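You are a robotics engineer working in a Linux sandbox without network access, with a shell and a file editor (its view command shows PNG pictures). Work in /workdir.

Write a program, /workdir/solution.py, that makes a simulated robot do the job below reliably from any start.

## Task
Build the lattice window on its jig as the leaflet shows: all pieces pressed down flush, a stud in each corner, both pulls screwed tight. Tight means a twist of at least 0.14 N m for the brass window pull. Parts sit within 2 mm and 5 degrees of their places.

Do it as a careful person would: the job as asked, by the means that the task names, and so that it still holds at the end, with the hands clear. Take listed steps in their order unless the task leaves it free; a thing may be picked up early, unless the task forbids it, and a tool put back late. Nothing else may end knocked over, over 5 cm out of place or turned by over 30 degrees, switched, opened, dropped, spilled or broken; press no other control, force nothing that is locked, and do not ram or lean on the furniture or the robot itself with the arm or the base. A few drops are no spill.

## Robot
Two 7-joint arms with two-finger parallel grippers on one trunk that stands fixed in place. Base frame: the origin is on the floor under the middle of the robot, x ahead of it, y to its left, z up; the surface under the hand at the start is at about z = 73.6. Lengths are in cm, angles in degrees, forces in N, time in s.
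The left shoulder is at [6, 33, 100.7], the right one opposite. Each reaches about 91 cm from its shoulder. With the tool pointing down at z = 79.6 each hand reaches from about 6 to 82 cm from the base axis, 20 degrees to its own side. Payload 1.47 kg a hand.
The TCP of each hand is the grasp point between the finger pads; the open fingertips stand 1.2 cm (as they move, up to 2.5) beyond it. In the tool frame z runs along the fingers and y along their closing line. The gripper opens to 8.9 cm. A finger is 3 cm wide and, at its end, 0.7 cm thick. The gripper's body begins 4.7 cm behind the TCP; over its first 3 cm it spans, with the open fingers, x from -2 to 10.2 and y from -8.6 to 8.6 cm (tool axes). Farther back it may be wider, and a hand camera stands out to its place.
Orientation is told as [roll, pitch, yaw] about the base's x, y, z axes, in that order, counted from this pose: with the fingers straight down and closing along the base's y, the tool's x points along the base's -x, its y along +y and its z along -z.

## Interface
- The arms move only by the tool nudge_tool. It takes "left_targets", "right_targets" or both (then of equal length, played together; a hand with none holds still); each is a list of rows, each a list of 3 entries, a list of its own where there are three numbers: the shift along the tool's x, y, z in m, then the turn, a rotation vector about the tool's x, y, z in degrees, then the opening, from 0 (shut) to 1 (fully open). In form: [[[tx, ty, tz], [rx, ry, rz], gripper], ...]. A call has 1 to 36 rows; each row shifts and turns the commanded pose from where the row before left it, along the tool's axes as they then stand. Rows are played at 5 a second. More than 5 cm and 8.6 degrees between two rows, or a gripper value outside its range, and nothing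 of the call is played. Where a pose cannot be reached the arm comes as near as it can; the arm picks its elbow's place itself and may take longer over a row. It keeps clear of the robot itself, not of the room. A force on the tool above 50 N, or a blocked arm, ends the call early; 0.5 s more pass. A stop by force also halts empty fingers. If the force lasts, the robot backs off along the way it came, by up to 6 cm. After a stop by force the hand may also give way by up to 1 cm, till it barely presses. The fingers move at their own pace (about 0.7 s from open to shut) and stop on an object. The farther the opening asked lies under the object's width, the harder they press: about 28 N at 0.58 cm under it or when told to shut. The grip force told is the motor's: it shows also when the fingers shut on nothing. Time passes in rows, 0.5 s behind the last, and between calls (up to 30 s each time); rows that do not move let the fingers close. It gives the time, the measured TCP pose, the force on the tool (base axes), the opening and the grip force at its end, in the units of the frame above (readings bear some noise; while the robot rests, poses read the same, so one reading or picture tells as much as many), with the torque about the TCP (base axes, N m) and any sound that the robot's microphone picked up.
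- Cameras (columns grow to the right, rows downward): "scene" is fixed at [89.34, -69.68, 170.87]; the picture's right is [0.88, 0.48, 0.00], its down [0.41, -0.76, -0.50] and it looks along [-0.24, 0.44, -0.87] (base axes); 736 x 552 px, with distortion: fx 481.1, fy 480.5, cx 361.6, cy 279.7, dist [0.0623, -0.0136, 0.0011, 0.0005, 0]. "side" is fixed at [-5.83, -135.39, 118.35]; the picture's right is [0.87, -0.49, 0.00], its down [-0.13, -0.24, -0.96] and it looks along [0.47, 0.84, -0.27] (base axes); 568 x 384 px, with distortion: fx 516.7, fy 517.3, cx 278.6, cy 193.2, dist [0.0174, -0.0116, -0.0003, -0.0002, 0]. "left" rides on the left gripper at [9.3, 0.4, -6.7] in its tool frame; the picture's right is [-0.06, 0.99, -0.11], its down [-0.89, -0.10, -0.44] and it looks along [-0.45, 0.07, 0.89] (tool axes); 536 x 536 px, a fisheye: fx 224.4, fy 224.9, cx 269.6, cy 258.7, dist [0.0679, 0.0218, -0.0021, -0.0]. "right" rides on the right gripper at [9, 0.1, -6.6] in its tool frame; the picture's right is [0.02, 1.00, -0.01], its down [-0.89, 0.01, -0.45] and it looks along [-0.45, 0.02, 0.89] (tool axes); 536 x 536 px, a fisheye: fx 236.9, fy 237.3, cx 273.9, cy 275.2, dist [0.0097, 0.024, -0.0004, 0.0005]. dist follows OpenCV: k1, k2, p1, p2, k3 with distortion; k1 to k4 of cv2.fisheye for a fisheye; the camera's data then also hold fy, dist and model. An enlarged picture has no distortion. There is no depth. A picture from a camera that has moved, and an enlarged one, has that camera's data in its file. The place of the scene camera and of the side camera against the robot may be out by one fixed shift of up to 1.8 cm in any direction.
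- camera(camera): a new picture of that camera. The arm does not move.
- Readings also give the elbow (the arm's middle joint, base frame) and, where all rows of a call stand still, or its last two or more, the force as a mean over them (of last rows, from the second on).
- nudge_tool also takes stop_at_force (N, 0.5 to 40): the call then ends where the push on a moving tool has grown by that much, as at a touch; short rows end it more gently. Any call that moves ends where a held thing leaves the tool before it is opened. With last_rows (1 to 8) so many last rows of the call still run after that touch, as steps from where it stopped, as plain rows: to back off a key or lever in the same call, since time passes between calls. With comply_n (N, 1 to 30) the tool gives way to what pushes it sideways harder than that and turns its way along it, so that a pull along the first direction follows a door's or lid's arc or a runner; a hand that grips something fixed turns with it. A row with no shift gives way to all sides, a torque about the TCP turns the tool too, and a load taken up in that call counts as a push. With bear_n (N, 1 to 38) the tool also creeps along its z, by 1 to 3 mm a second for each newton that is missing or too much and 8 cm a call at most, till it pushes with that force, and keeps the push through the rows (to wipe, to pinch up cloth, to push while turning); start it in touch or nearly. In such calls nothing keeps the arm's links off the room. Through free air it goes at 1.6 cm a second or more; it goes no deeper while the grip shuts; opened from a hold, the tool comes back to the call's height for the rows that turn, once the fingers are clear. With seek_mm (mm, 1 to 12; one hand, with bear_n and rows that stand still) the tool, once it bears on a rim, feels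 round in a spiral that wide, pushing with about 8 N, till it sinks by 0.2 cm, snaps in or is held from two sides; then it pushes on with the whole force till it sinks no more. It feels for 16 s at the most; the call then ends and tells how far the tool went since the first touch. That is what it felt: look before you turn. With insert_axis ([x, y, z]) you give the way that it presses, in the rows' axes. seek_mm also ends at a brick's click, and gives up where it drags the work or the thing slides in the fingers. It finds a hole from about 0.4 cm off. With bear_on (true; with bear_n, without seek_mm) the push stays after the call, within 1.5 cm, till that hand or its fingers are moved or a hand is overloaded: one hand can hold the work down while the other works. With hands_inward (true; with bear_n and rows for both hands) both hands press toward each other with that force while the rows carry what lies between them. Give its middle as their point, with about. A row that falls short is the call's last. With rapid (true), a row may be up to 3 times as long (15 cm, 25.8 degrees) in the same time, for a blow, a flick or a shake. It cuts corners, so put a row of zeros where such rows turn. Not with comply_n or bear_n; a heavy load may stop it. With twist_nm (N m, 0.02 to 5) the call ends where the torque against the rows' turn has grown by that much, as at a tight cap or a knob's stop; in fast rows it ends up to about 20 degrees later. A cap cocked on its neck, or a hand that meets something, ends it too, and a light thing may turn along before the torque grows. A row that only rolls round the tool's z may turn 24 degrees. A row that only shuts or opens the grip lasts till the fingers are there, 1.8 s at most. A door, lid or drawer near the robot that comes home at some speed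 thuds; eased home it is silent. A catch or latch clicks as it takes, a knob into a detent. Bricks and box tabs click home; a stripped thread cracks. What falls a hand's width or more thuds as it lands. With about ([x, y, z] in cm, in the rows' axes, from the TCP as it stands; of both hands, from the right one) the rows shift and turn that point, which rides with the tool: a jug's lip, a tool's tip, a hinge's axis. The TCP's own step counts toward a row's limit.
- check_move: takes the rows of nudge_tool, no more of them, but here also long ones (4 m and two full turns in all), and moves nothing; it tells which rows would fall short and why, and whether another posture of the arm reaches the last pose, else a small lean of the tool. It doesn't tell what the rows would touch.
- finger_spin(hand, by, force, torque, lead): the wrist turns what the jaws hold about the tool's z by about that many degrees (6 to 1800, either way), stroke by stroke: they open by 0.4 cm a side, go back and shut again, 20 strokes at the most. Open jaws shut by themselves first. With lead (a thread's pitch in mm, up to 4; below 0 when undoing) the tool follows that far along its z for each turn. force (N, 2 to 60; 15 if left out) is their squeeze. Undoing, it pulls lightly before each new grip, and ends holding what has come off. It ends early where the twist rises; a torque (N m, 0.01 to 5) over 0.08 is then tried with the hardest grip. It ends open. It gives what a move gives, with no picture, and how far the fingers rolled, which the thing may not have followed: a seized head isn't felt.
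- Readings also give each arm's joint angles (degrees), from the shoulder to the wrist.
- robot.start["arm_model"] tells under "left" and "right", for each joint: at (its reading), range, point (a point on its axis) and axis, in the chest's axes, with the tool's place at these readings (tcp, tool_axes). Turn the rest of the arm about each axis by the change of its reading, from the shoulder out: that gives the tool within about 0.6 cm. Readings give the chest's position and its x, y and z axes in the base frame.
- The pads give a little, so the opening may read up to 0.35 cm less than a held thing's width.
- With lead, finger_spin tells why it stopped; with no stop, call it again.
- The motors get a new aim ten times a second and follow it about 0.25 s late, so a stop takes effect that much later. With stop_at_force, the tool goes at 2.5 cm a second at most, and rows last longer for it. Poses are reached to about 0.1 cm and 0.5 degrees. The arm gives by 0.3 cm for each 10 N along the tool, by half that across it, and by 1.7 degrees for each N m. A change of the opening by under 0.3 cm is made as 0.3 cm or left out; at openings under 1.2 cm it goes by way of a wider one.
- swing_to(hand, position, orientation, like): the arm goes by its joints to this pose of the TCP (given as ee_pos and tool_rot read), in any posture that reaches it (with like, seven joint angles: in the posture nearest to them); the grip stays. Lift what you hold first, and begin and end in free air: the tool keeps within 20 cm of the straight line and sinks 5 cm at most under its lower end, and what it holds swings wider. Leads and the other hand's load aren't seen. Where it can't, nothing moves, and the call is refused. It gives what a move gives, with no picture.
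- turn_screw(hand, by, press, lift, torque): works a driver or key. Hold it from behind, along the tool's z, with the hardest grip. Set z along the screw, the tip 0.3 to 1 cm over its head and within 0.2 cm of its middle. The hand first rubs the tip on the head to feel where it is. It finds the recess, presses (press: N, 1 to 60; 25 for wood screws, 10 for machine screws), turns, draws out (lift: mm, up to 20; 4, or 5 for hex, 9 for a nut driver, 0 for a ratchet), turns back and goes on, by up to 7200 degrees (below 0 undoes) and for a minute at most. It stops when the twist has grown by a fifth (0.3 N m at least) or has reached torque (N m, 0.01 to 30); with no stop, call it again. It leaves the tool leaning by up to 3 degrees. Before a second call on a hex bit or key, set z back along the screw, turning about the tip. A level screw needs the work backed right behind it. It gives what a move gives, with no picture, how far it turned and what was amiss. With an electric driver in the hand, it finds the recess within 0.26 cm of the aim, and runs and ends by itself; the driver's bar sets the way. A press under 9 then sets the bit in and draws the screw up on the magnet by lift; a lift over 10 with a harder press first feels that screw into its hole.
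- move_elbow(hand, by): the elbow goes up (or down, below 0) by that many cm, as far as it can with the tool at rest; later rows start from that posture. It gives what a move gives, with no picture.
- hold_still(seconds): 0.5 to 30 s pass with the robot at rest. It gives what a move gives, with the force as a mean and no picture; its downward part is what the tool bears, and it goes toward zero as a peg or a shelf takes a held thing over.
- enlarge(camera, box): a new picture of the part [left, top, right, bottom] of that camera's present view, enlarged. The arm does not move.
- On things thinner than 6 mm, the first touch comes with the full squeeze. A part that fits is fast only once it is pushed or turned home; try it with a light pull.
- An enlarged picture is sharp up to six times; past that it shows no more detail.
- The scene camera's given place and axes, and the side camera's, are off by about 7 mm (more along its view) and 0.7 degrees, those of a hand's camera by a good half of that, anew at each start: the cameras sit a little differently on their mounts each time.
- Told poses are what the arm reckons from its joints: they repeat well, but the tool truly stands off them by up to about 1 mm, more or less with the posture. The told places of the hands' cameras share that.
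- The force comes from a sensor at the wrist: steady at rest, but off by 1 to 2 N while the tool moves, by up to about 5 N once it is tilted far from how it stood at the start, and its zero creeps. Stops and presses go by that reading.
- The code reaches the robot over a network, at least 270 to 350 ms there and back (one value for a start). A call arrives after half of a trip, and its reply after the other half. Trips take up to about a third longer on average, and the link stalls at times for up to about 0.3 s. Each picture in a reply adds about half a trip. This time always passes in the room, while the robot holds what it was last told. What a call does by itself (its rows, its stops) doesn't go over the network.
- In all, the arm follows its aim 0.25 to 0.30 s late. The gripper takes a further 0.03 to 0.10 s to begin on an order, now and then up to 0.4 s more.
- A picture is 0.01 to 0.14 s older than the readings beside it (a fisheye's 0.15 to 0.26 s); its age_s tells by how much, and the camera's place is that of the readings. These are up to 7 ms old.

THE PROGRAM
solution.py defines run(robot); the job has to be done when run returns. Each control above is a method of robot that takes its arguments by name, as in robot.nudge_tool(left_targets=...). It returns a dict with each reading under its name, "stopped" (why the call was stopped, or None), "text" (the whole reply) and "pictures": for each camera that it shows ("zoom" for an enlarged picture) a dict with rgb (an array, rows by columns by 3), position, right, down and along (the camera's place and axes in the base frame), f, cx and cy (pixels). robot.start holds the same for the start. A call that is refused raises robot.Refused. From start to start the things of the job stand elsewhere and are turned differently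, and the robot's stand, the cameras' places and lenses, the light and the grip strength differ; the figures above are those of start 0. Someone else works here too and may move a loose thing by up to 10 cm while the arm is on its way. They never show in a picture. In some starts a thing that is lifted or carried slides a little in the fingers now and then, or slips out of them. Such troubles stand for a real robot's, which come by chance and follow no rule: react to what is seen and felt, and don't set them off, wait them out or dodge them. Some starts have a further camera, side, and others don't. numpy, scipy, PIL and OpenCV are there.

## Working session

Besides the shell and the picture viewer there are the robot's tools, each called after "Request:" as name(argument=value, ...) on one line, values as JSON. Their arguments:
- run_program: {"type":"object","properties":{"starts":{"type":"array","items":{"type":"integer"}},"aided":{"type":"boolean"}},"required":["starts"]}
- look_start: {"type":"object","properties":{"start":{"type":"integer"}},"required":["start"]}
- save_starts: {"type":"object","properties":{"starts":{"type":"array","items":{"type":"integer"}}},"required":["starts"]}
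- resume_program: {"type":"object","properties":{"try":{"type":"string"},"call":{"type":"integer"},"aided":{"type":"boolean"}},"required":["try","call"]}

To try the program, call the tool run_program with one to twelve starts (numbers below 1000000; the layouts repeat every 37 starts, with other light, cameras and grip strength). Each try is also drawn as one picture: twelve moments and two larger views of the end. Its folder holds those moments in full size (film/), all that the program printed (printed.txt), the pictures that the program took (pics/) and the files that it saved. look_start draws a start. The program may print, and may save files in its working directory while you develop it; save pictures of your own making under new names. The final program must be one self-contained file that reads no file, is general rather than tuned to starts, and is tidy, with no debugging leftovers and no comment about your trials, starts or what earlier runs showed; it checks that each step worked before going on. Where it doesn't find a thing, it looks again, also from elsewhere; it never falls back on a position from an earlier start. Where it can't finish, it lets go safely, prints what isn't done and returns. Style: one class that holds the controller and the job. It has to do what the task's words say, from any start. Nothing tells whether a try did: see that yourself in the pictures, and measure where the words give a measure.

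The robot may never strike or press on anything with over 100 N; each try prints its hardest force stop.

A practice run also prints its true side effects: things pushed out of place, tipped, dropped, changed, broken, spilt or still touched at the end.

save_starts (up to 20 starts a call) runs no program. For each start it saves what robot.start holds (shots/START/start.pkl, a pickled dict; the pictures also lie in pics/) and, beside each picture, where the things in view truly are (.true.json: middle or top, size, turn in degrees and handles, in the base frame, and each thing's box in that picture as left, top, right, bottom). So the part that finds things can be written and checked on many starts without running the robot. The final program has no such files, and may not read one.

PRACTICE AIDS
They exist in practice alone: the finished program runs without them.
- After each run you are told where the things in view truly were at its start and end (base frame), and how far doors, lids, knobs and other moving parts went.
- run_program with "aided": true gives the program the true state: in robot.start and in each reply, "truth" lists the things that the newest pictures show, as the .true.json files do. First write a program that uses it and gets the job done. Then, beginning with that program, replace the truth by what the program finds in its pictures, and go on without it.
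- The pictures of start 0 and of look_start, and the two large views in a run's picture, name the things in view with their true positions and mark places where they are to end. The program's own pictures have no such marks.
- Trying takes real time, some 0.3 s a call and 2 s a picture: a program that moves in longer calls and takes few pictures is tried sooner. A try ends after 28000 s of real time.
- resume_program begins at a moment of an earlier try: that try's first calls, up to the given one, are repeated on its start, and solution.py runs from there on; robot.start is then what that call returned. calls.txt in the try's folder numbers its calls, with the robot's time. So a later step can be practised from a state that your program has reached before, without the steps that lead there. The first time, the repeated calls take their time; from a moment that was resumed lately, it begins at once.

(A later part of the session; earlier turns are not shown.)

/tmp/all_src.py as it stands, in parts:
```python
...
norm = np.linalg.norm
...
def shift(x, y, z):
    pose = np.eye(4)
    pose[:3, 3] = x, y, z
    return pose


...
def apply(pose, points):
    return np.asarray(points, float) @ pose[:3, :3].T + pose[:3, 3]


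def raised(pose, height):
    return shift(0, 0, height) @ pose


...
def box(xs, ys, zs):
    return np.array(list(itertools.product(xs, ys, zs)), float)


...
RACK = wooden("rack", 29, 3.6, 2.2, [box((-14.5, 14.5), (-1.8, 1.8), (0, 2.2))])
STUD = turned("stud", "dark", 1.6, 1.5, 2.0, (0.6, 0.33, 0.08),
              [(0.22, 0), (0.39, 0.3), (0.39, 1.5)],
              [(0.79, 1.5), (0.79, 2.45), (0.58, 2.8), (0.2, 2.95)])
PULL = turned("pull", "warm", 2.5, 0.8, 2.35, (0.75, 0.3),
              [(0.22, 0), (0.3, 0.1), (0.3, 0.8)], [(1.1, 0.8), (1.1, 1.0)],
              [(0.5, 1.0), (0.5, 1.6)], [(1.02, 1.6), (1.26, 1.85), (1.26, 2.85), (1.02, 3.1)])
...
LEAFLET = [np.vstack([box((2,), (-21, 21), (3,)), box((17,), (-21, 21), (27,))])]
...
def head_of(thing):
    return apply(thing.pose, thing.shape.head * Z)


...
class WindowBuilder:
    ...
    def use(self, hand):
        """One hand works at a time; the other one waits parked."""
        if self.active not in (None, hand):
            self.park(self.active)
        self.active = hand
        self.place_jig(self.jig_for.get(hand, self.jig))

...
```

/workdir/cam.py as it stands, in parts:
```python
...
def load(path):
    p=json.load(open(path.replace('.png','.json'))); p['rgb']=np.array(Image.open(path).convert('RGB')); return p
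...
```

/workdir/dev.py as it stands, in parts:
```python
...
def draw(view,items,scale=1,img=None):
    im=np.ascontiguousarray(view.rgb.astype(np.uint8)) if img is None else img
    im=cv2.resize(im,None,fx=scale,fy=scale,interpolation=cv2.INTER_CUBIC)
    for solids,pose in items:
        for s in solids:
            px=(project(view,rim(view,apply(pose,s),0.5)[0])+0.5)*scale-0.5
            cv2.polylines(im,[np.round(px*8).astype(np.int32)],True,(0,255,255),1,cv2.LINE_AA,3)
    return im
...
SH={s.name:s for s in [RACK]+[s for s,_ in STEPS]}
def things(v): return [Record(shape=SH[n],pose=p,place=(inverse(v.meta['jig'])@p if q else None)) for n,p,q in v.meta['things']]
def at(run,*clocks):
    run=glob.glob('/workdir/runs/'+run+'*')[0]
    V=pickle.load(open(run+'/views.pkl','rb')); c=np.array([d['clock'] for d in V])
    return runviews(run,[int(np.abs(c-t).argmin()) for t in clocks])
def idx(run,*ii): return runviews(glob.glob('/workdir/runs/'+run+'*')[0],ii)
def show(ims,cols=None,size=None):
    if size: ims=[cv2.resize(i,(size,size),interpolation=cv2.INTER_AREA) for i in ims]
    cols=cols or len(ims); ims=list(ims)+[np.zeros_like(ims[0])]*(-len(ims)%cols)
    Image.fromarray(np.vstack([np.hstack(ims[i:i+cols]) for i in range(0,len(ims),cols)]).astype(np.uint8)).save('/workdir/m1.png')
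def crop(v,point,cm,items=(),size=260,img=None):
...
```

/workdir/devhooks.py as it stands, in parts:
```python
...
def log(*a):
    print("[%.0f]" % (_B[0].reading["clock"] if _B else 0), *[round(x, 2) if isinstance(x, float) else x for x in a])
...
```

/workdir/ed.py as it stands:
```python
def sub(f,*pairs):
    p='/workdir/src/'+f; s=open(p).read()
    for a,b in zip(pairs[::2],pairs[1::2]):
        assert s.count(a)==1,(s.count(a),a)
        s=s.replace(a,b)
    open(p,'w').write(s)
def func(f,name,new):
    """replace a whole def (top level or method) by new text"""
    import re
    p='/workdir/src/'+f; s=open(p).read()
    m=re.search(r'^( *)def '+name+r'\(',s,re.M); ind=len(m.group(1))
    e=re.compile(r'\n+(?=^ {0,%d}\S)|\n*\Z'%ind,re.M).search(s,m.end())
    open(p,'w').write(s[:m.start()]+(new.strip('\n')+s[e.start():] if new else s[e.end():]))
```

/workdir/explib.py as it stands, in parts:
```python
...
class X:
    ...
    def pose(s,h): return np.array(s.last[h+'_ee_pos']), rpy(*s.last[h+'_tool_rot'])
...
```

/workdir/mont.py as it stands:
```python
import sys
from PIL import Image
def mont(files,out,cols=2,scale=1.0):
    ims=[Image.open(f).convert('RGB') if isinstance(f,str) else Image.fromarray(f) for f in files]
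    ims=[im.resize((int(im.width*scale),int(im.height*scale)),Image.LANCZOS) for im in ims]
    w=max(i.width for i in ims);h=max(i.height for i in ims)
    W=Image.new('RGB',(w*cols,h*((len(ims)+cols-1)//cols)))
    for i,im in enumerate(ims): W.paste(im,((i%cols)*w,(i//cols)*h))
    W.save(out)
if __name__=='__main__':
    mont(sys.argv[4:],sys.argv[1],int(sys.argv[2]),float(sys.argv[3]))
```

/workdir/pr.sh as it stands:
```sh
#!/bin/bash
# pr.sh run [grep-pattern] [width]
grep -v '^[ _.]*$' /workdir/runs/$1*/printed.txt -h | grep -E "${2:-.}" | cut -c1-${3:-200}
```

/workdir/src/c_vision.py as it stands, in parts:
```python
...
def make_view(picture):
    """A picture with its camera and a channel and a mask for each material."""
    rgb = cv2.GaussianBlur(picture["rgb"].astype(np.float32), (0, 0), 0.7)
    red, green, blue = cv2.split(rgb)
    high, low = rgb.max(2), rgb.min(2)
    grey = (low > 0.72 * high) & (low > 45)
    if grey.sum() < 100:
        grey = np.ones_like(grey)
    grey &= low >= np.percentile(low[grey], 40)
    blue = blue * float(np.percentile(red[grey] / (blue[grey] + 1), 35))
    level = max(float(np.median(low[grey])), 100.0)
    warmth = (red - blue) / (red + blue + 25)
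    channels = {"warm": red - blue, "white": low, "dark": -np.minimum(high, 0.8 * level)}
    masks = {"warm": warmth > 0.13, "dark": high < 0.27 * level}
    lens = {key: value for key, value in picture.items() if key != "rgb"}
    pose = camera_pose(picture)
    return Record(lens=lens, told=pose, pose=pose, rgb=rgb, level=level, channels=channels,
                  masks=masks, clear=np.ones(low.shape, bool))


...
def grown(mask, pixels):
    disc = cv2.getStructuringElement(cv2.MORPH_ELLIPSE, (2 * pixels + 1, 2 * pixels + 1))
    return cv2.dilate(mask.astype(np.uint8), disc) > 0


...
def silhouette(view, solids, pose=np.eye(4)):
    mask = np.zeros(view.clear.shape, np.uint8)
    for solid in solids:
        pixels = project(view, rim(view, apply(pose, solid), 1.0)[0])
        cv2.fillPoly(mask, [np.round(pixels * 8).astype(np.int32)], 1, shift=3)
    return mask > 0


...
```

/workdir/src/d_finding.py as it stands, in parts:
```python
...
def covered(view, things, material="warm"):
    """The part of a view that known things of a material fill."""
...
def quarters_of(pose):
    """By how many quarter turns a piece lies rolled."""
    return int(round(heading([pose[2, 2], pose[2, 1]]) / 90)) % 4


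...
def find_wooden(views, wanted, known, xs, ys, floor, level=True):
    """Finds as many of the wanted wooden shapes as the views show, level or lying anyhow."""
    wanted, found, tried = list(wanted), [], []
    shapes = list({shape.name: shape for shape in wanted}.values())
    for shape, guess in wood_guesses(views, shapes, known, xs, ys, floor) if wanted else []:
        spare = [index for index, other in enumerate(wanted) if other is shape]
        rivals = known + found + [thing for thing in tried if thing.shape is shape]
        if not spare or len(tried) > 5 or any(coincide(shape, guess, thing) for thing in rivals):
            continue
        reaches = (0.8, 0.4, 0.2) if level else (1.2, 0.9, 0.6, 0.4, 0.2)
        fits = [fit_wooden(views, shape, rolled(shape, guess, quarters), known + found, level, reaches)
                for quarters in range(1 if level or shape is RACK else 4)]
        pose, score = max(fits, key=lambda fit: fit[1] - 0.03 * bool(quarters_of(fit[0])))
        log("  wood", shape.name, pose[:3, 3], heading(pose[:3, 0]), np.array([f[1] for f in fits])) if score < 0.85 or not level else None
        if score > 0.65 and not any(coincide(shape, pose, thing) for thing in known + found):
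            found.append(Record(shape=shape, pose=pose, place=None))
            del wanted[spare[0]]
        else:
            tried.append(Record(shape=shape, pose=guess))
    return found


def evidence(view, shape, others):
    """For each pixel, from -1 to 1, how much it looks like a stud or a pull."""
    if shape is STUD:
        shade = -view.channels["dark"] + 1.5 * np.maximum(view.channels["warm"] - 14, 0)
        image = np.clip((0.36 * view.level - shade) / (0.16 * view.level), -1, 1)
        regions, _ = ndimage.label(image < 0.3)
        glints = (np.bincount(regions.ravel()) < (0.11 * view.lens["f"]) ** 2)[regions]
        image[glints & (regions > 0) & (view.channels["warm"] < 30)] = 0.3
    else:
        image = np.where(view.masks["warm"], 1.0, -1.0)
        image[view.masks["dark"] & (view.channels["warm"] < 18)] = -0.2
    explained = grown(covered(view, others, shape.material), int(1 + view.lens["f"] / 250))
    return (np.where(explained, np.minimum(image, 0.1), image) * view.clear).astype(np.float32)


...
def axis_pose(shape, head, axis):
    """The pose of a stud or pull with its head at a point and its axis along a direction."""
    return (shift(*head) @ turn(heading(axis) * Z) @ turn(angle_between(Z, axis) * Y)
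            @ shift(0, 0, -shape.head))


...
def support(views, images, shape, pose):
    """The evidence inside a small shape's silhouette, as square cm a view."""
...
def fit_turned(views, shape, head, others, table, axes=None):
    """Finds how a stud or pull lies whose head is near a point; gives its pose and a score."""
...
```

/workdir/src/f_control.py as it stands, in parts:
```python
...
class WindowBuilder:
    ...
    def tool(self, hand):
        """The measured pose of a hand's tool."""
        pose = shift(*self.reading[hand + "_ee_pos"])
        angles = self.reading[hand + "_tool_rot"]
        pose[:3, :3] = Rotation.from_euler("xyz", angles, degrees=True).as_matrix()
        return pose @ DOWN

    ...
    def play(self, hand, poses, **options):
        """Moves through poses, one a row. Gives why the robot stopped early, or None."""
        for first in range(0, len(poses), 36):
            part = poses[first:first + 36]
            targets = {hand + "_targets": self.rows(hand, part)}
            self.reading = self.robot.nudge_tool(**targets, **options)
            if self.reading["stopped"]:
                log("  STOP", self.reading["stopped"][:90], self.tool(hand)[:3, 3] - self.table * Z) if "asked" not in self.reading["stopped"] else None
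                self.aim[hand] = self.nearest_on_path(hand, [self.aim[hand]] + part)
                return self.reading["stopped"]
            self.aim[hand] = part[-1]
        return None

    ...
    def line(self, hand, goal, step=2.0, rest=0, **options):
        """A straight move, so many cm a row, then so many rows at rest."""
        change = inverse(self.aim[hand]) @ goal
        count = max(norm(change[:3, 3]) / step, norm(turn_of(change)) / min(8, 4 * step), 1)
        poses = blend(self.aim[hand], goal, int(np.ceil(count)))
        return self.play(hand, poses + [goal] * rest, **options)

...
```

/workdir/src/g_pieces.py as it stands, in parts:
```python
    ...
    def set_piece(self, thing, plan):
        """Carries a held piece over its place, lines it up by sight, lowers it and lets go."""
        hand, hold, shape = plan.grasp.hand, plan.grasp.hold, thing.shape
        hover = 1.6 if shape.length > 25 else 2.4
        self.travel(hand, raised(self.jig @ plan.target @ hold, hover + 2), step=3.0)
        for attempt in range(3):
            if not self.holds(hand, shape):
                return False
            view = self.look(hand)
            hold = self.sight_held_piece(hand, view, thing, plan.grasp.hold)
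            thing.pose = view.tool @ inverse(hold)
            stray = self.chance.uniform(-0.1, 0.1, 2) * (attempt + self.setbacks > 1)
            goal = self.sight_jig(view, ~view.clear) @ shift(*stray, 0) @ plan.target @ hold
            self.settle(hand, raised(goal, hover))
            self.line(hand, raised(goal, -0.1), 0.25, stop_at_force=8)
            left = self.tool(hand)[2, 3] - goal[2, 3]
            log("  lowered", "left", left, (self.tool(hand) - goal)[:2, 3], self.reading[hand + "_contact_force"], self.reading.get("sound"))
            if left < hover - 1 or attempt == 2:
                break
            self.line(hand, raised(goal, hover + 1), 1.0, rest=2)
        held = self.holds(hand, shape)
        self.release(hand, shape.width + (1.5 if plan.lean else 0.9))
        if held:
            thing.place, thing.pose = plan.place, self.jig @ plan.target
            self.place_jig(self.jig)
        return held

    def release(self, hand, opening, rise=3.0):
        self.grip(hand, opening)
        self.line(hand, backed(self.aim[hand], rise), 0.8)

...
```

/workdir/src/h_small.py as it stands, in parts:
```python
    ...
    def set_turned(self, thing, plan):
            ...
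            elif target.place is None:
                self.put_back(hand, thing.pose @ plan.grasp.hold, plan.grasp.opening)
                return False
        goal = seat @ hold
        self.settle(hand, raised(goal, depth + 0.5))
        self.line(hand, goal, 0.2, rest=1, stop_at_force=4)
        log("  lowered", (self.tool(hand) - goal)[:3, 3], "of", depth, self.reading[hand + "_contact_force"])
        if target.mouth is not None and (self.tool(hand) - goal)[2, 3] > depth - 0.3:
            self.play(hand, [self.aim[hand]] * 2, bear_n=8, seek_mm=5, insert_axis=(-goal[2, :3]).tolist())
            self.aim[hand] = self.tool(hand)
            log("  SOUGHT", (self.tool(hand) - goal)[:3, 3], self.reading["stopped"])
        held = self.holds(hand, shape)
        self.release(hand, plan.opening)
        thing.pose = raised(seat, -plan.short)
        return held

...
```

```bash
cd /workdir
python3 - <<'E'
from ed import *
sub('d_finding.py','for quarters in range(1 if level or shape is RACK else 4)]','for quarters in ([0] if level or shape is RACK else np.arange(0, 4, 0.5))]')
sub('g_pieces.py','''            self.line(hand, raised(goal, -0.1), 0.25, stop_at_force=8)
            left = self.tool(hand)[2, 3] - goal[2, 3]
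''','''            self.line(hand, raised(goal, -0.1), 0.2, stop_at_force=8 if long else 5)
            for _ in range(0 if long else 3):
                if self.tool(hand)[2, 3] > goal[2, 3] + 0.3:
                    self.seek(hand, goal)
            left = self.tool(hand)[2, 3] - goal[2, 3]
''','''        hover = 1.6 if shape.length > 25 else 2.4
''','''        long = shape.length > 25
        hover = 1.6 if long else 2.4
''','if left < hover - 1 or attempt == 2:','if left < 0.6 or attempt == 2:',
'''    def release(self''','''    def seek(self, hand, goal):
        """Bears straight down and feels round until what the hand holds sinks in."""
        before = (self.tool(hand) - goal)[:3, 3] # log
        self.play(hand, [self.aim[hand]] * 2, bear_n=8, seek_mm=5, insert_axis=(-goal[2, :3]).tolist())
        self.aim[hand] = self.tool(hand)
        log("  SOUGHT", before, (self.tool(hand) - goal)[:3, 3], (self.reading["stopped"] or "")[30:90])

    def release(self''')
sub('h_small.py','''            self.play(hand, [self.aim[hand]] * 2, bear_n=8, seek_mm=5, insert_axis=(-goal[2, :3]).tolist())
            self.aim[hand] = self.tool(hand)
            log("  SOUGHT", (self.tool(hand) - goal)[:3, 3], self.reading["stopped"])
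''','''            self.seek(hand, goal)
''')
sub('f_control.py','if "asked" not in self.reading["stopped"] else None','if "asked" not in self.reading["stopped"] and "seek_mm" not in options else None')
E
./pr.sh 016_start13 . 150 | awk '{t=substr($1,2)+0} t<420 || t>1200' | grep -vE "closed|jig seen|in hand|take " | head -120
```

```text
[16] jig [69.5  -0.57 74.24] 4.55 0.99
[38] touch 74.27 74.3
[39] calibrated right [69.31 -0.83 74.3 ] 5.13 [ 0.29  0.13 -0.09] [-0.1   0.22 -0.59] 0.97
[66] touch 74.21 74.26
[67] calibrated left [69.18 -0.89 74.26] 4.81 [0.13 0.14 0.47] [ 0.09  0.19 -0.43] 0.98
[100] leaflet 0.4 88.57 5.23 -4.5
[100]   wood short lattice bar [ 67.96 -19.77  73.17] 3.39 [0.85]
[100]   wood short frame piece [ 63.75 -56.65  73.08] 156.8 [0.79]
[120] inspect pull [72.59  8.04  3.59] [0.02 0.03 1.  ] 0.94 views 17
[120]   guess 0.67
[129] inspect pull [92.25 14.84  4.9 ] [-0.36 -0.02 -0.93] 0.37 views 20
[140] inspect pull [53.22  5.09  1.29] [-0.99 -0.15  0.02] 0.97 views 23
[140]   guess 0.51
[151] inspect stud [48.36 16.29  2.02] [-0.02 -0.04  1.  ] 0.96 views 26
[151]   guess 0.62
[162] inspect stud [46.51 -2.99  2.04] [-0.01 -0.02  1.  ] 0.97 views 29
[162]   guess 0.61
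[178] inspect stud [ 50.31 -20.23   2.01] [-0.01 -0.04  1.  ] 0.94 views 32
[178]   guess 0.61
[193] inspect stud [55.04 10.75  1.95] [-0.21 -0.27  0.94] 0.78 views 35
[193]   guess 0.59
[193] survey missing [] views 7
[193] move pull 5.35 from [72.59  8.04 76.61] [0. 0. 1.] to [51.71  0.12 74.53] [0. 0. 1.] 0 4.2
[198]   seen [0.01 0.03 0.  ] [0. 0. 0.] 0.91
[205]   seen [-0.02  0.04  0.  ] [0. 0. 0.] 0.92
[215]   hole [-0.1  -0.05  0.  ] 0.98 view 40
[220]   lowered [-0.02  0.    0.03] of 0.8 [0.2, 0.1, -0.1]
[233] inspect pull [51.57 -0.06  3.89] [ 0.3  -0.94  0.18] 0.98 views 41
[233] plan long frame piece 0.26 [-9.8  0.   0. ] 0
[248]   STOP stopped in row 6 (left hand): the held thing left the tool; the commanded pose is now the  [58.72 22.58  8.02]
[248] SETBACK 1 stopped in row 6 (left hand): the held thing left the tool; the commanded pose i
[282]   wood short lattice bar [ 67.98 -19.75  73.14] 3.38 [0.79]
[282]   wood short frame piece [ 63.76 -56.63  73.09] 156.65 [0.67]
[302] inspect pull [92.23 14.85  4.9 ] [-0.32  0.04 -0.95] 0.37 views 56
[312] inspect pull [88.18 -3.51  7.83] [-0.02  0.18 -0.98] 0.58 views 59
[321] inspect pull [89.98 -3.55  4.67] [ 0.    0.5  -0.86] 0.6 views 62
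[336] inspect pull [89.97 -6.28  4.58] [-0.09 -0.42 -0.9 ] 0.61 views 65
[351] inspect pull [91.01 14.32  6.99] [-0.04 -0.92 -0.39] 0.33 views 68
[366] inspect pull [90.89 -7.53  3.4 ] [ 0.74 -0.67 -0.03] 0.43 views 71
[366] survey missing [('pull', 1)] views 46
[366] plan long frame piece 0.26 [-9.8  0.   0. ] 0
[391]   STOP stopped in row 6 (left hand): the held thing left the tool; the commanded pose is now the  [58.69 23.03  7.33]
[391] SETBACK 2 stopped in row 6 (left hand): the held thing left the tool; the commanded pose i
[1207]   press right [ -9.8  -13.8    3.25] pitch 0.0 proud -0.09 [0.3, -0.4, 0.2] None
[1208] move stud 0.57 from [46.51 -2.99 75.06] [0. 0. 1.] to [58.32 12.03 74.87] [0. 0. 1.] 0.27 3.3
[1225]   seen [0.02 0.05 0.  ] [0. 0. 0.] 0.95
[1235]   seen [-0.01  0.02  0.  ] [0. 0. 0.] 0.95
[1244]   hole [-0.06 -0.06  0.  ] 1.0 view 163
[1253]   lowered [ 0.02 -0.01  0.  ] of 1.23 [-0.4, 0.2, -0.1]
[1261]   press left [-9.8  13.8   3.25] pitch 0.0 proud -0.12 [0.2, -0.3, 0.8] None
[1263] move stud 1.85 from [48.36 16.29 75.06] [0. 0. 1.] to [77.79 13.68 75.08] [0. 0. 1.] 0.52 3.3
[1271]   seen [0.   0.05 0.  ] [0. 0. 0.] 0.96
[1275]   seen [0.   0.03 0.  ] [0. 0. 0.] 0.95
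[1285]   hole [-0.03  0.02  0.  ] 1.0 view 166
[1292]   lowered [ 0.04  0.04 -0.01] of 0.98 [-0.2, -0.1, -0.5]
[1301]   press left [ 9.8  13.8   3.25] pitch 20.0 proud -0.12 [-0.3, 0.1, 1.3] None
[1302] move stud 6.19 from [55.04 10.75 75.02] [-0.21 -0.27  0.94] to [ 80.11 -13.82  74.93] [0. 0. 1.] 0.37 3.3
[1314]   seen [0.2  0.03 0.  ] [-0. -0.  0.] 0.79
[1324]   seen [-0.04  0.05  0.  ] [-0. -0.  0.] 0.7
[1337]   hole [ 0.18 -0.    0.  ] 1.0 view 169
[1343]   lowered [0.06 0.04 1.13] of 1.13 [1.1, 0.8, 0.1]
[1349]   STOP stopped in row 2 (right hand): it sank and bears again, or is held from two sides; the com [ 79.19 -14.1    6.48]
[1349]   SOUGHT [0.31 0.23 0.51] stopped in row 2 (right hand): it sank and bears again, or is held from two sides; the commanded pose is now the meas
[1357]   press right [  9.8  -13.8    3.25] pitch 20.0 proud 0.92 [0.3, 0.5, 0.5] None
[1360]   press right [  9.8  -13.8    3.25] pitch 20.0 proud 0.83 [-5.8, 1.6, 24.0] None
[1361] SETBACK 1 
[1406] inspect pull [92.16 14.75  4.9 ] [-0.39 -0.06 -0.92] 0.37 views 180
[1416] inspect pull [88.84 -4.    8.19] [ 0.91 -0.41  0.12] 0.53 views 183
[1425] inspect pull [91.19 -3.94  4.9 ] [-0.07  0.17 -0.98] 0.51 views 186
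[1440] inspect pull [89.96 -6.22  4.58] [-0.13 -0.4  -0.91] 0.61 views 189
[1449] inspect pull [89.3  -5.31  6.7 ] [-0.13 -0.14 -0.98] 0.54 views 192
[1464] inspect pull [90.77 14.53  7.17] [-0.94 -0.32  0.15] 0.41 views 195
[1480] inspect stud [ 80.74 -13.25   4.43] [0.19 0.27 0.94] 0.93 views 198
[1480]   guess 0.64
[1480] survey missing [('pull', 1)] views 170
[1480] move stud 4.17 from [ 80.74 -13.25  77.49] [0.19 0.27 0.94] to [ 80.31 -13.7   75.1 ] [0. 0. 1.] 0.51 3.3
[1485]   seen [0.08 0.01 0.  ] [0. 0. 0.] 0.92
[1491]   seen [-0.05 -0.03  0.  ] [0. 0. 0.] 0.91
[1500]   hole [ 0.03 -0.11  0.  ] 1.0 view 203
[1506]   lowered [-0.01  0.04 -0.04] of 0.99 [0.2, 1.2, -1.1]
[1515]   press right [  9.8  -13.8    3.25] pitch 20.0 proud -0.08 [1.3, 1.0, 0.4] None
[1517] move pull 21.82 from [53.23  5.1  74.33] [-0.99 -0.15 -0.01] to [ 67.57 -22.29  74.36] [-1.  0.  0.] 0 4.2
[1521]   seen [0.15 0.05 0.  ] [0. 0. 0.] 0.99
[1524]   seen [-0.01  0.03  0.  ] [0. 0. 0.] 0.99
[1544]   lowered [ 0.05  0.06 -0.01] of 0.8 [0.0, -0.1, 0.4]
[1556] inspect pull [ 65.23 -22.26   1.34] [-1.    0.    0.01] 0.94 views 206
[1556] move pull 4.62 from [ 65.23 -22.26  74.33] [-1.    0.    0.01] to [ 70.55 -14.58  75.32] [0. 0. 1.] 0.02 4.2
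[1560]   seen [-0.04  0.04  0.  ] [ 0.  0. -0.] 0.96
[1566]   seen [ 0.   -0.01  0.  ] [ 0.  0. -0.] 0.96
[1579]   hole [-0.12 -0.37 -0.  ] 1.0 view 211
[1588]   lowered [ 0.04 -0.05  0.53] of 0.78 [-1.1, -1.1, 1.8]
[1605]   SOUGHT [0.07 0.05 0.18] None
[1609] screw right 0.0 180
Traceback (most recent call last):
  File "solution.py", line 1697, in run
    _run(robot)
    ~~~~^^^^^^^
  File "solution.py", line 1677, in run
    builder.build()
    ~~~~~~~~~~~~~^^
  File "solution.py", line 1661, in build
    if not all(self.build_in(shape) for _ in places):
           ~~~^^^^^^^^^^^^^^^^^^^^^^^^^^^^^^^^^^^^^^
  File "solution.py", line 1661, in <genexpr>
    if not all(self.build_in(shape) for _ in places):
               ~~~~~~~~~~~~~^^^^^^^
  File "solution.py", line 1640, in build_in
    if self.advance(shape):
       ~~~~~~~~~~~~^^^^^^^
  File "solution.py", line 1634, in advance
    return self.add_turned(shape) if shape.turned else self.add_piece(shape)
           ~~~~~~~~~~~~~~~^^^^^^^
  File "solution.py", line 1548, in add_turned
    return plan.cost < np.inf and self.move_turned(thing, plan)
                                  ~~~~~~~~~~~~~~~~^^^^^^^^^^^^^
  File "solution.py", line 1536, in move_turned
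    done = self.screw(thing) if thing.shape is PULL else self.press_stud(thing)
           ~~~~~~~~~~^^^^^^^
  File "solution.py", line 1593, in screw
    while twist < TIGHT and total < 6 * 360:
```

```bash
cd /workdir && cat > t5.py <<'E'
from dev import *
ims=[]
v=idx('016_start13',40)[0]; ims.append(crop(v,np.array([51.7,0.1,76]),4,size=300))
for v in idx('016_start13',41,42,43): ims.append(crop(v,np.array([51.7,0.1,76]),4,size=300))
T=things(idx('016_start13',40)[0]); s=[t for t in T if t.shape is STUD and abs(t.pose[0,3]-55)<1.5][0]
for v in idx('016_start13',35,36,37)+at('016_start13',1314): ims.append(crop(v,head_of(s),3,[(STUD.solids,s.pose)],size=300))
show(ims,4)
E
python3 t5.py
```

```text
(no output)
```

View /workdir/m1.png

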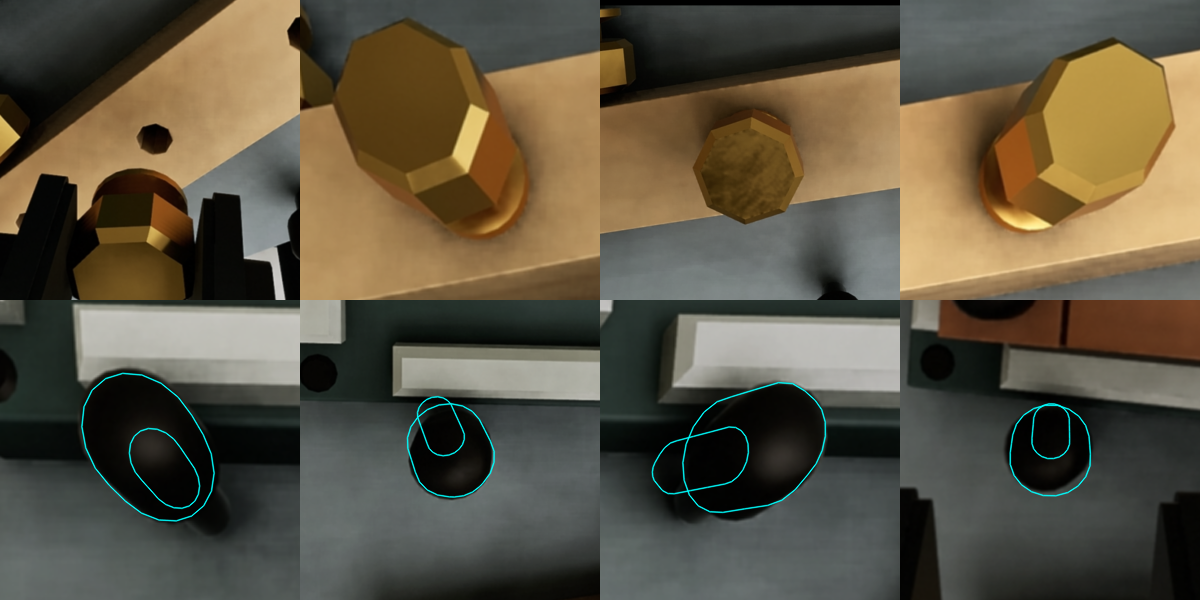

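```bash
cd /workdir && ls -d runs/*/views.pkl && cat > t5.py <<'E'
from dev import *
import matplotlib; matplotlib.use('Agg'); import matplotlib.pyplot as plt
E
python3 t5.py 2>&1 | tail -1
```

```text
runs/006_start13/views.pkl
runs/006_start6/views.pkl
runs/007_start18/views.pkl
runs/009_start18/views.pkl
runs/010_start18/views.pkl
runs/011_start18/views.pkl
runs/012_start18/views.pkl
runs/013_start18/views.pkl
runs/014_start18/views.pkl
runs/015_start18/views.pkl
runs/016_start1/views.pkl
runs/016_start13/views.pkl
runs/016_start2/views.pkl
runs/017_start18/views.pkl
runs/018_start18/views.pkl
ModuleNotFoundError: No module named 'matplotlib'
```

```bash
cd /workdir && cat > t5.py <<'E'
from dev import *
def chroma(v):
    rgb=v.rgb; high,low=rgb.max(2),rgb.min(2)
    grey=(low>0.72*high)&(low>45)
    r,g,b=np.log(rgb+4).transpose(2,0,1)
    return r-b, r-g
def pic(v,p,cm):
    a,b=chroma(v)
    c1=cv2.applyColorMap(np.clip(a*128,0,255).astype(np.uint8),cv2.COLORMAP_JET)[...,::-1]
    c2=cv2.applyColorMap(np.clip((b+0.4)*220,0,255).astype(np.uint8),cv2.COLORMAP_JET)[...,::-1]
    return [crop(v,p,cm,size=220),crop(v,p,cm,size=220,img=c1),crop(v,p,cm,size=220,img=c2)]
rows=[]
for v in idx('016_start13',41,43): rows.append(pic(v,np.array([51.7,0.1,76]),5))
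for v in idx('016_start13',47): rows.append(pic(v,np.array([51.7,0.1,76]),8))
for v in idx('016_start13',211): rows.append(pic(v,np.array([70.5,-14.5,77.5]),5))
for v in idx('016_start13',37): rows.append(pic(v,np.array([55,10.7,75]),4))
V=pickle.load(open('runs/016_start1/views.pkl','rb'))
v=idx('016_start1',len(V)-1)[0]; rows.append(pic(v,apply(v.tool,2.5*Z),6))
v=at('016_start2',766)[0]; rows.append(pic(v,np.array([48,5,75]),14))
show([r[k] for k in range(3) for r in rows],len(rows))
E
python3 t5.py
```

```text
(no output)
```

View /workdir/m1.png

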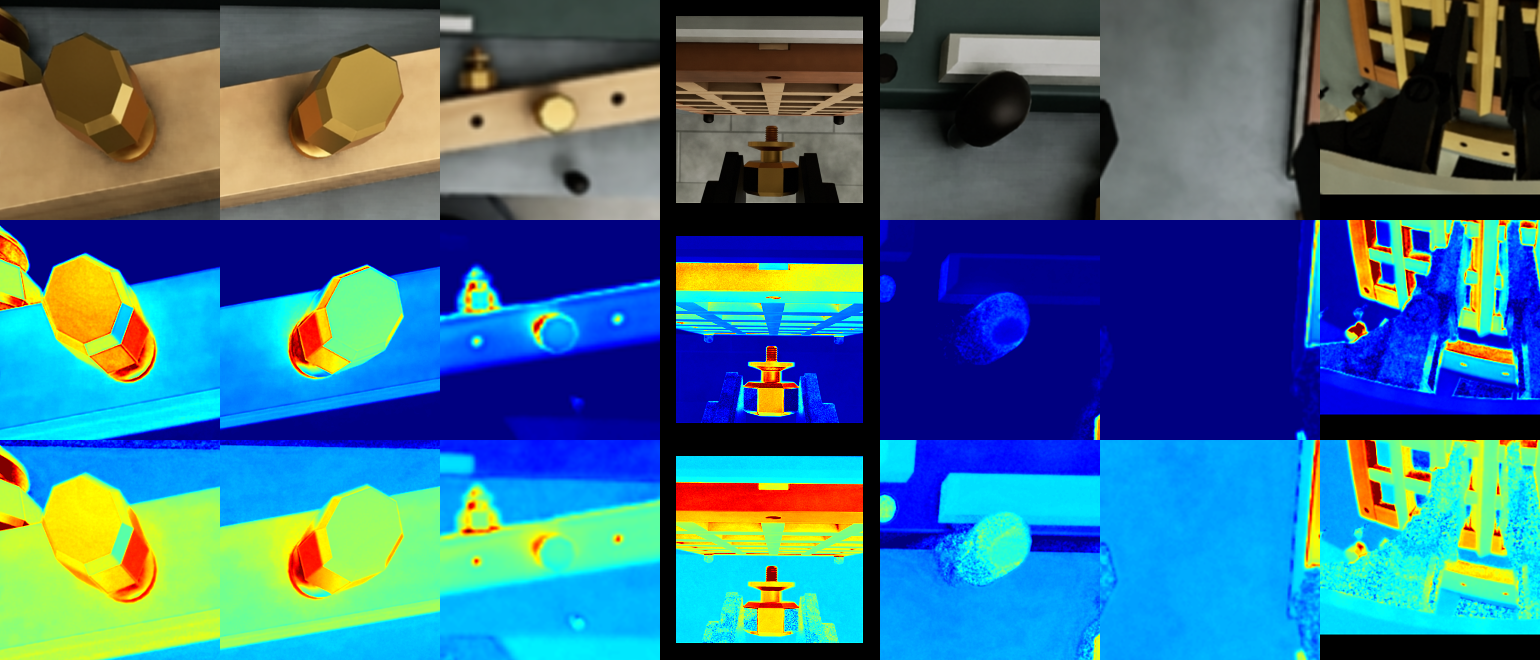

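```bash
cd /workdir && python3 - <<'E'
from ed import *
sub('c_vision.py','''    blue = blue * float(np.percentile(red[grey] / (blue[grey] + 1), 35))
''','''    blue = blue * float(np.percentile(red[grey] / (blue[grey] + 1), 35))
    green = green * float(np.percentile(red[grey] / (green[grey] + 1), 35))
    tint = np.log(np.dstack([(red + 4) / (blue + 4), (red + 4) / (green + 4)]))
''','''rgb=rgb, level=level, channels=channels,
                  masks=masks,''','''rgb=rgb, level=level, tint=tint, channels=channels,
                  masks=masks,''')
func('d_finding.py','evidence','''
def off_colour(view, things):
    """How far each pixel on top of a wooden thing is from that top's usual tint; infinite elsewhere."""
    image = np.full(view.clear.shape, np.inf)
    for shape, pose in [(thing.shape, thing.pose) for thing in things if not thing.shape.turned]:
        face = box((-0.5, 0.5), (-0.5, 0.5), (1,)) * [shape.length - 0.3, shape.width - 0.3, shape.height]
        top = silhouette(view, [face], pose) & view.clear & view.masks["warm"]
        if top.sum() > 50 and not quarters_of(pose):
            tints = view.tint[top]
            image[top] = np.minimum(image[top], norm(tints - np.median(tints, axis=0), axis=1))
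    return image


def evidence(view, shape, others):
    """For each pixel, from -1 to 1, how much it looks like a stud or a pull."""
    if shape is STUD:
        shade = -view.channels["dark"] + 1.5 * np.maximum(view.channels["warm"] - 14, 0)
        image = np.clip((0.36 * view.level - shade) / (0.16 * view.level), -1, 1)
        regions, _ = ndimage.label(image < 0.3)
        glints = (np.bincount(regions.ravel()) < (0.11 * view.lens["f"]) ** 2)[regions]
        image[glints & (regions > 0) & (view.channels["warm"] < 30)] = 0.3
        greenness = -cv2.GaussianBlur(view.tint[..., 1], (0, 0), view.lens["f"] / 400)
        image = np.minimum(image, np.maximum((0.1 - greenness) / 0.06, -1))
    else:
        image = np.where(view.masks["warm"], 1.0, -1.0)
        image[view.masks["dark"] & (view.channels["warm"] < 18)] = -0.2
    explained = grown(covered(view, others, shape.material), int(1 + view.lens["f"] / 250))
    image = np.where(explained, np.minimum(image, 0.1), image)
    if shape is PULL:
        odd = off_colour(view, others)
        bare = (odd < np.inf) & ~grown(covered(view, [other for other in others if other.shape is PULL]), 2)
        image[bare] = np.clip((odd[bare] - 0.2) / 0.15, -0.45, 1)
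    return (image * view.clear).astype(np.float32)
''')
E
cat > t6.py <<'E'
from dev import *
import re,sys,time
from multiprocessing import Pool
def job(a):
    run,line=a
    m=re.search(r'inspect (\w+) \[(.*?)\] \[(.*?)\] (\S+) views (\d+)',line)
    sh=SH[m[1]]; i=int(m[5]); vs=idx(run,i,i+1,i+2); tb=vs[0].meta['table']
    head=np.array(m[2].split(),float)+tb*Z
    o=[t for t in things(vs[0]) if not(t.shape is sh and norm(head_of(t)-head)<1.5)]
    p,s=fit_turned(vs,sh,head,o,tb)
    ims=[evidence(v,sh,o) for v in vs]
    w=support(vs,ims,sh,p); h=apply(p,sh.head*Z)
    up=axis_pose(sh,h,Z*np.sign(p[2,2]))
    for size,way in itertools.product((0.2,0.1,0.1,0.05,0.05,0.025),(X,Y,Z)):
        up=max((shift(*sg*size*way)@up for sg in (0,1,-1)),key=lambda t:support(vs,ims,sh,t))
    return f"{run[4:]} v{i} {sh.name} {h-tb*Z} was[{m[3]}] {m[4]} now {p[:3,2]} {s:.2f} w {w:.2f} up {support(vs,ims,sh,up)/w:.3f}"
if __name__=='__main__':
    J=[]
    for run in sys.argv[1:]:
      for d in sorted(glob.glob('runs/'+run+'*')):
        L=[l for l in open(d+'/printed.txt') if 'inspect' in l and 'views' in l]
        J+=[(os.path.basename(d),l) for l in L[:14]]
    print('\n'.join(Pool(4).map(job,J)))
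E
sed -i "s#glob.glob('/workdir/runs/'+run+'\*')\[0\]#sorted(glob.glob('/workdir/runs/'+run+'*'))[0]#g" dev.py
nproc; time python3 t6.py 016 006 | tr -s ' '
```

```text
2
start1 v17 pull [ 69.25 -23.76 3.61] was[0.03 0.01 1. ] 0.95 now [ 0.03 -0. 1. ] 0.95 w 5.79 up 1.000
start1 v20 pull [54.46 2.98 2.44] was[0.02 0. 1. ] 0.95 now [0.03 0. 1. ] 0.95 w 5.85 up 0.999
start1 v23 stud [47.56 7.11 2.02] was[-0.02 -0.04 1. ] 0.97 now [-0.01 -0.03 1. ] 0.97 w 2.29 up 0.997
start1 v26 stud [48.95 11.16 2.01] was[ 0.01 -0.03 1. ] 0.96 now [-0.03 -0.04 1. ] 0.96 w 2.31 up 0.996
start1 v29 stud [ 54.11 -47.55 2.03] was[-0.01 -0.01 1. ] 0.97 now [-0.01 -0.02 1. ] 0.97 w 2.18 up 0.999
start1 v32 stud [ 50.9 -12.27 2. ] was[-0.1 -0.09 0.99] 0.82 now [-0.1 -0.05 0.99] 0.82 w 2.07 up 0.981
start1 v38 pull [48.25 0.81 3.87] was[0.02 0.01 1. ] 0.99 now [-0.06 -0.12 0.99] 0.91 w 5.34 up 0.995
start1 v67 pull [87.57 -4.23 7.18] was[ 0.17 0.46 -0.87] 0.36 now [ 0.89 -0.45 -0.04] 0.32 w 5.92 up 0.979
start1 v70 pull [ 86.5 -22.42 5.9 ] was[-0.02 0.37 -0.93] 0.62 now [-0.16 -0.55 -0.82] 0.58 w 3.77 up 0.927
start1 v73 pull [ 86.26 -23.99 6.16] was[ 0.04 0.64 -0.77] 0.66 now [-0.23 0.93 -0.27] 0.58 w 3.08 up 0.889
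start1 v117 pull [87.07 -3.88 7.6 ] was[ 0.05 0.26 -0.97] 0.32 now [ 0.93 -0.37 0.02] 0.38 w 5.80 up 1.006
start1 v120 pull [ 86.21 -24.59 5.36] was[-0.18 -0.43 -0.89] 0.65 now [-0.09 0.37 -0.92] 0.63 w 3.18 up 0.908
start1 v123 stud [ 71.49 -21.64 2.9 ] was[-0.82 0.57 -0.02] 0.49 now [-0.95 0.31 -0.01] 0.55 w 0.90 up 0.267
start1 v126 stud [ 72.01 -17.37 2.81] was[-0.82 0.57 0.01] 0.49 now [-0.96 0.27 -0.07] 0.54 w 0.49 up -0.228
start13 v17 pull [72.57 8.04 3.61] was[0.02 0.03 1. ] 0.94 now [-0. 0.02 1. ] 0.94 w 5.86 up 0.998
start13 v20 pull [92.04 15.2 6.66] was[-0.36 -0.02 -0.93] 0.37 now [ 0.83 0.42 -0.37] 0.38 w 6.58 up 0.908
start13 v23 pull [53.22 5.09 1.29] was[-0.99 -0.15 0.02] 0.97 now [-0.99 -0.15 -0. ] 0.97 w 5.14 up 0.818
start13 v26 stud [48.36 16.29 2.03] was[-0.02 -0.04 1. ] 0.96 now [-0.01 -0.02 1. ] 0.96 w 2.24 up 0.996
start13 v29 stud [46.51 -2.99 2.04] was[-0.01 -0.02 1. ] 0.97 now [ 0.02 -0.01 1. ] 0.97 w 2.24 up 0.998
start13 v32 stud [ 50.31 -20.23 2.01] was[-0.01 -0.04 1. ] 0.94 now [ 0. -0.02 1. ] 0.94 w 2.19 up 0.996
start13 v35 stud [55.01 10.71 2. ] was[-0.21 -0.27 0.94] 0.78 now [-0.03 0.04 1. ] 0.91 w 2.23 up 0.998
start13 v41 pull [51.52 0.03 3.8 ] was[ 0.3 -0.94 0.18] 0.98 now [-0.13 -0.06 0.99] 0.88 w 5.42 up 0.994
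start13 v56 pull [92.04 15.2 6.69] was[-0.32 0.04 -0.95] 0.37 now [ 0.84 0.39 -0.37] 0.38 w 6.61 up 0.909
start13 v59 pull [88.58 -4.04 8.33] was[-0.02 0.18 -0.98] 0.58 now [ 0.06 -0.99 -0.16] 0.59 w 2.62 up 0.956
start13 v62 pull [90.53 -3.49 6.52] was[ 0. 0.5 -0.86] 0.6 now [-0.43 0.83 0.34] 0.57 w 4.48 up 0.980
start13 v65 pull [89.95 -5.78 6.59] was[-0.09 -0.42 -0.9 ] 0.61 now [ 0.99 -0.14 -0.1 ] 0.59 w 3.41 up 0.938
start13 v68 pull [90.97 15.25 7.77] was[-0.04 -0.92 -0.39] 0.33 now [ 0.88 0.36 -0.3 ] 0.45 w 4.93 up 0.872
start13 v71 pull [90.96 -7.31 5.61] was[ 0.74 -0.67 -0.03] 0.43 now [ 0.71 0.62 -0.33] 0.53 w 3.20 up 1.092
start2 v17 pull [ 45.31 -26.5 0.8 ] was[ 0. 0.01 -1. ] 0.94 now [ 0. 0. -1.] 0.94 w 6.56 up 1.000
start2 v20 pull [41.34 17.21 2.39] was[-0.02 -0.02 1. ] 0.94 now [-0.02 -0.03 1. ] 0.94 w 5.81 up 0.998
start2 v23 stud [40.95 25.17 2.04] was[-0.01 0. 1. ] 0.95 now [-0.02 0. 1. ] 0.95 w 2.04 up 1.000
start2 v26 stud [48.66 2.3 2.01] was[-0.48 -0.02 0.88] 0.81 now [-0.16 0. 0.99] 0.84 w 2.11 up 0.981
start2 v29 stud [46.21 15.62 2. ] was[-0.05 0. 1. ] 0.95 now [-0.05 -0.02 1. ] 0.95 w 2.10 up 0.996
start2 v32 stud [ 48.91 -12.17 2.02] was[ 0.15 0.04 -0.99] 0.8 now [-0.02 -0.03 1. ] 0.93 w 2.08 up 0.993
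real	0m11.275s
user	0m21.547s
sys	0m0.680s
```

```bash
cd /workdir && cat > t5.py <<'E'
from dev import *
ims=[]
for run,ii in (('016_start13',(46,51)),('016_start1',(57,62))):
  for v in idx(run,*ii):
    ims.append(cv2.resize(draw(v,[(LEAFLET,v.meta['leaflet'])]),(450,450),interpolation=cv2.INTER_AREA))
show(ims,4)
E
python3 t5.py; ./pr.sh 016_start1/ . 2>/dev/null; grep -h "survey missing\|leaflet" runs/016_start1/printed.txt
```

```text
[96] leaflet 0.4 84.99 -12.93 -7.5
[170] survey missing [] views 7
[538] survey missing [] views 57
[1120] survey missing [] views 107
[1248] survey missing [] views 139
```

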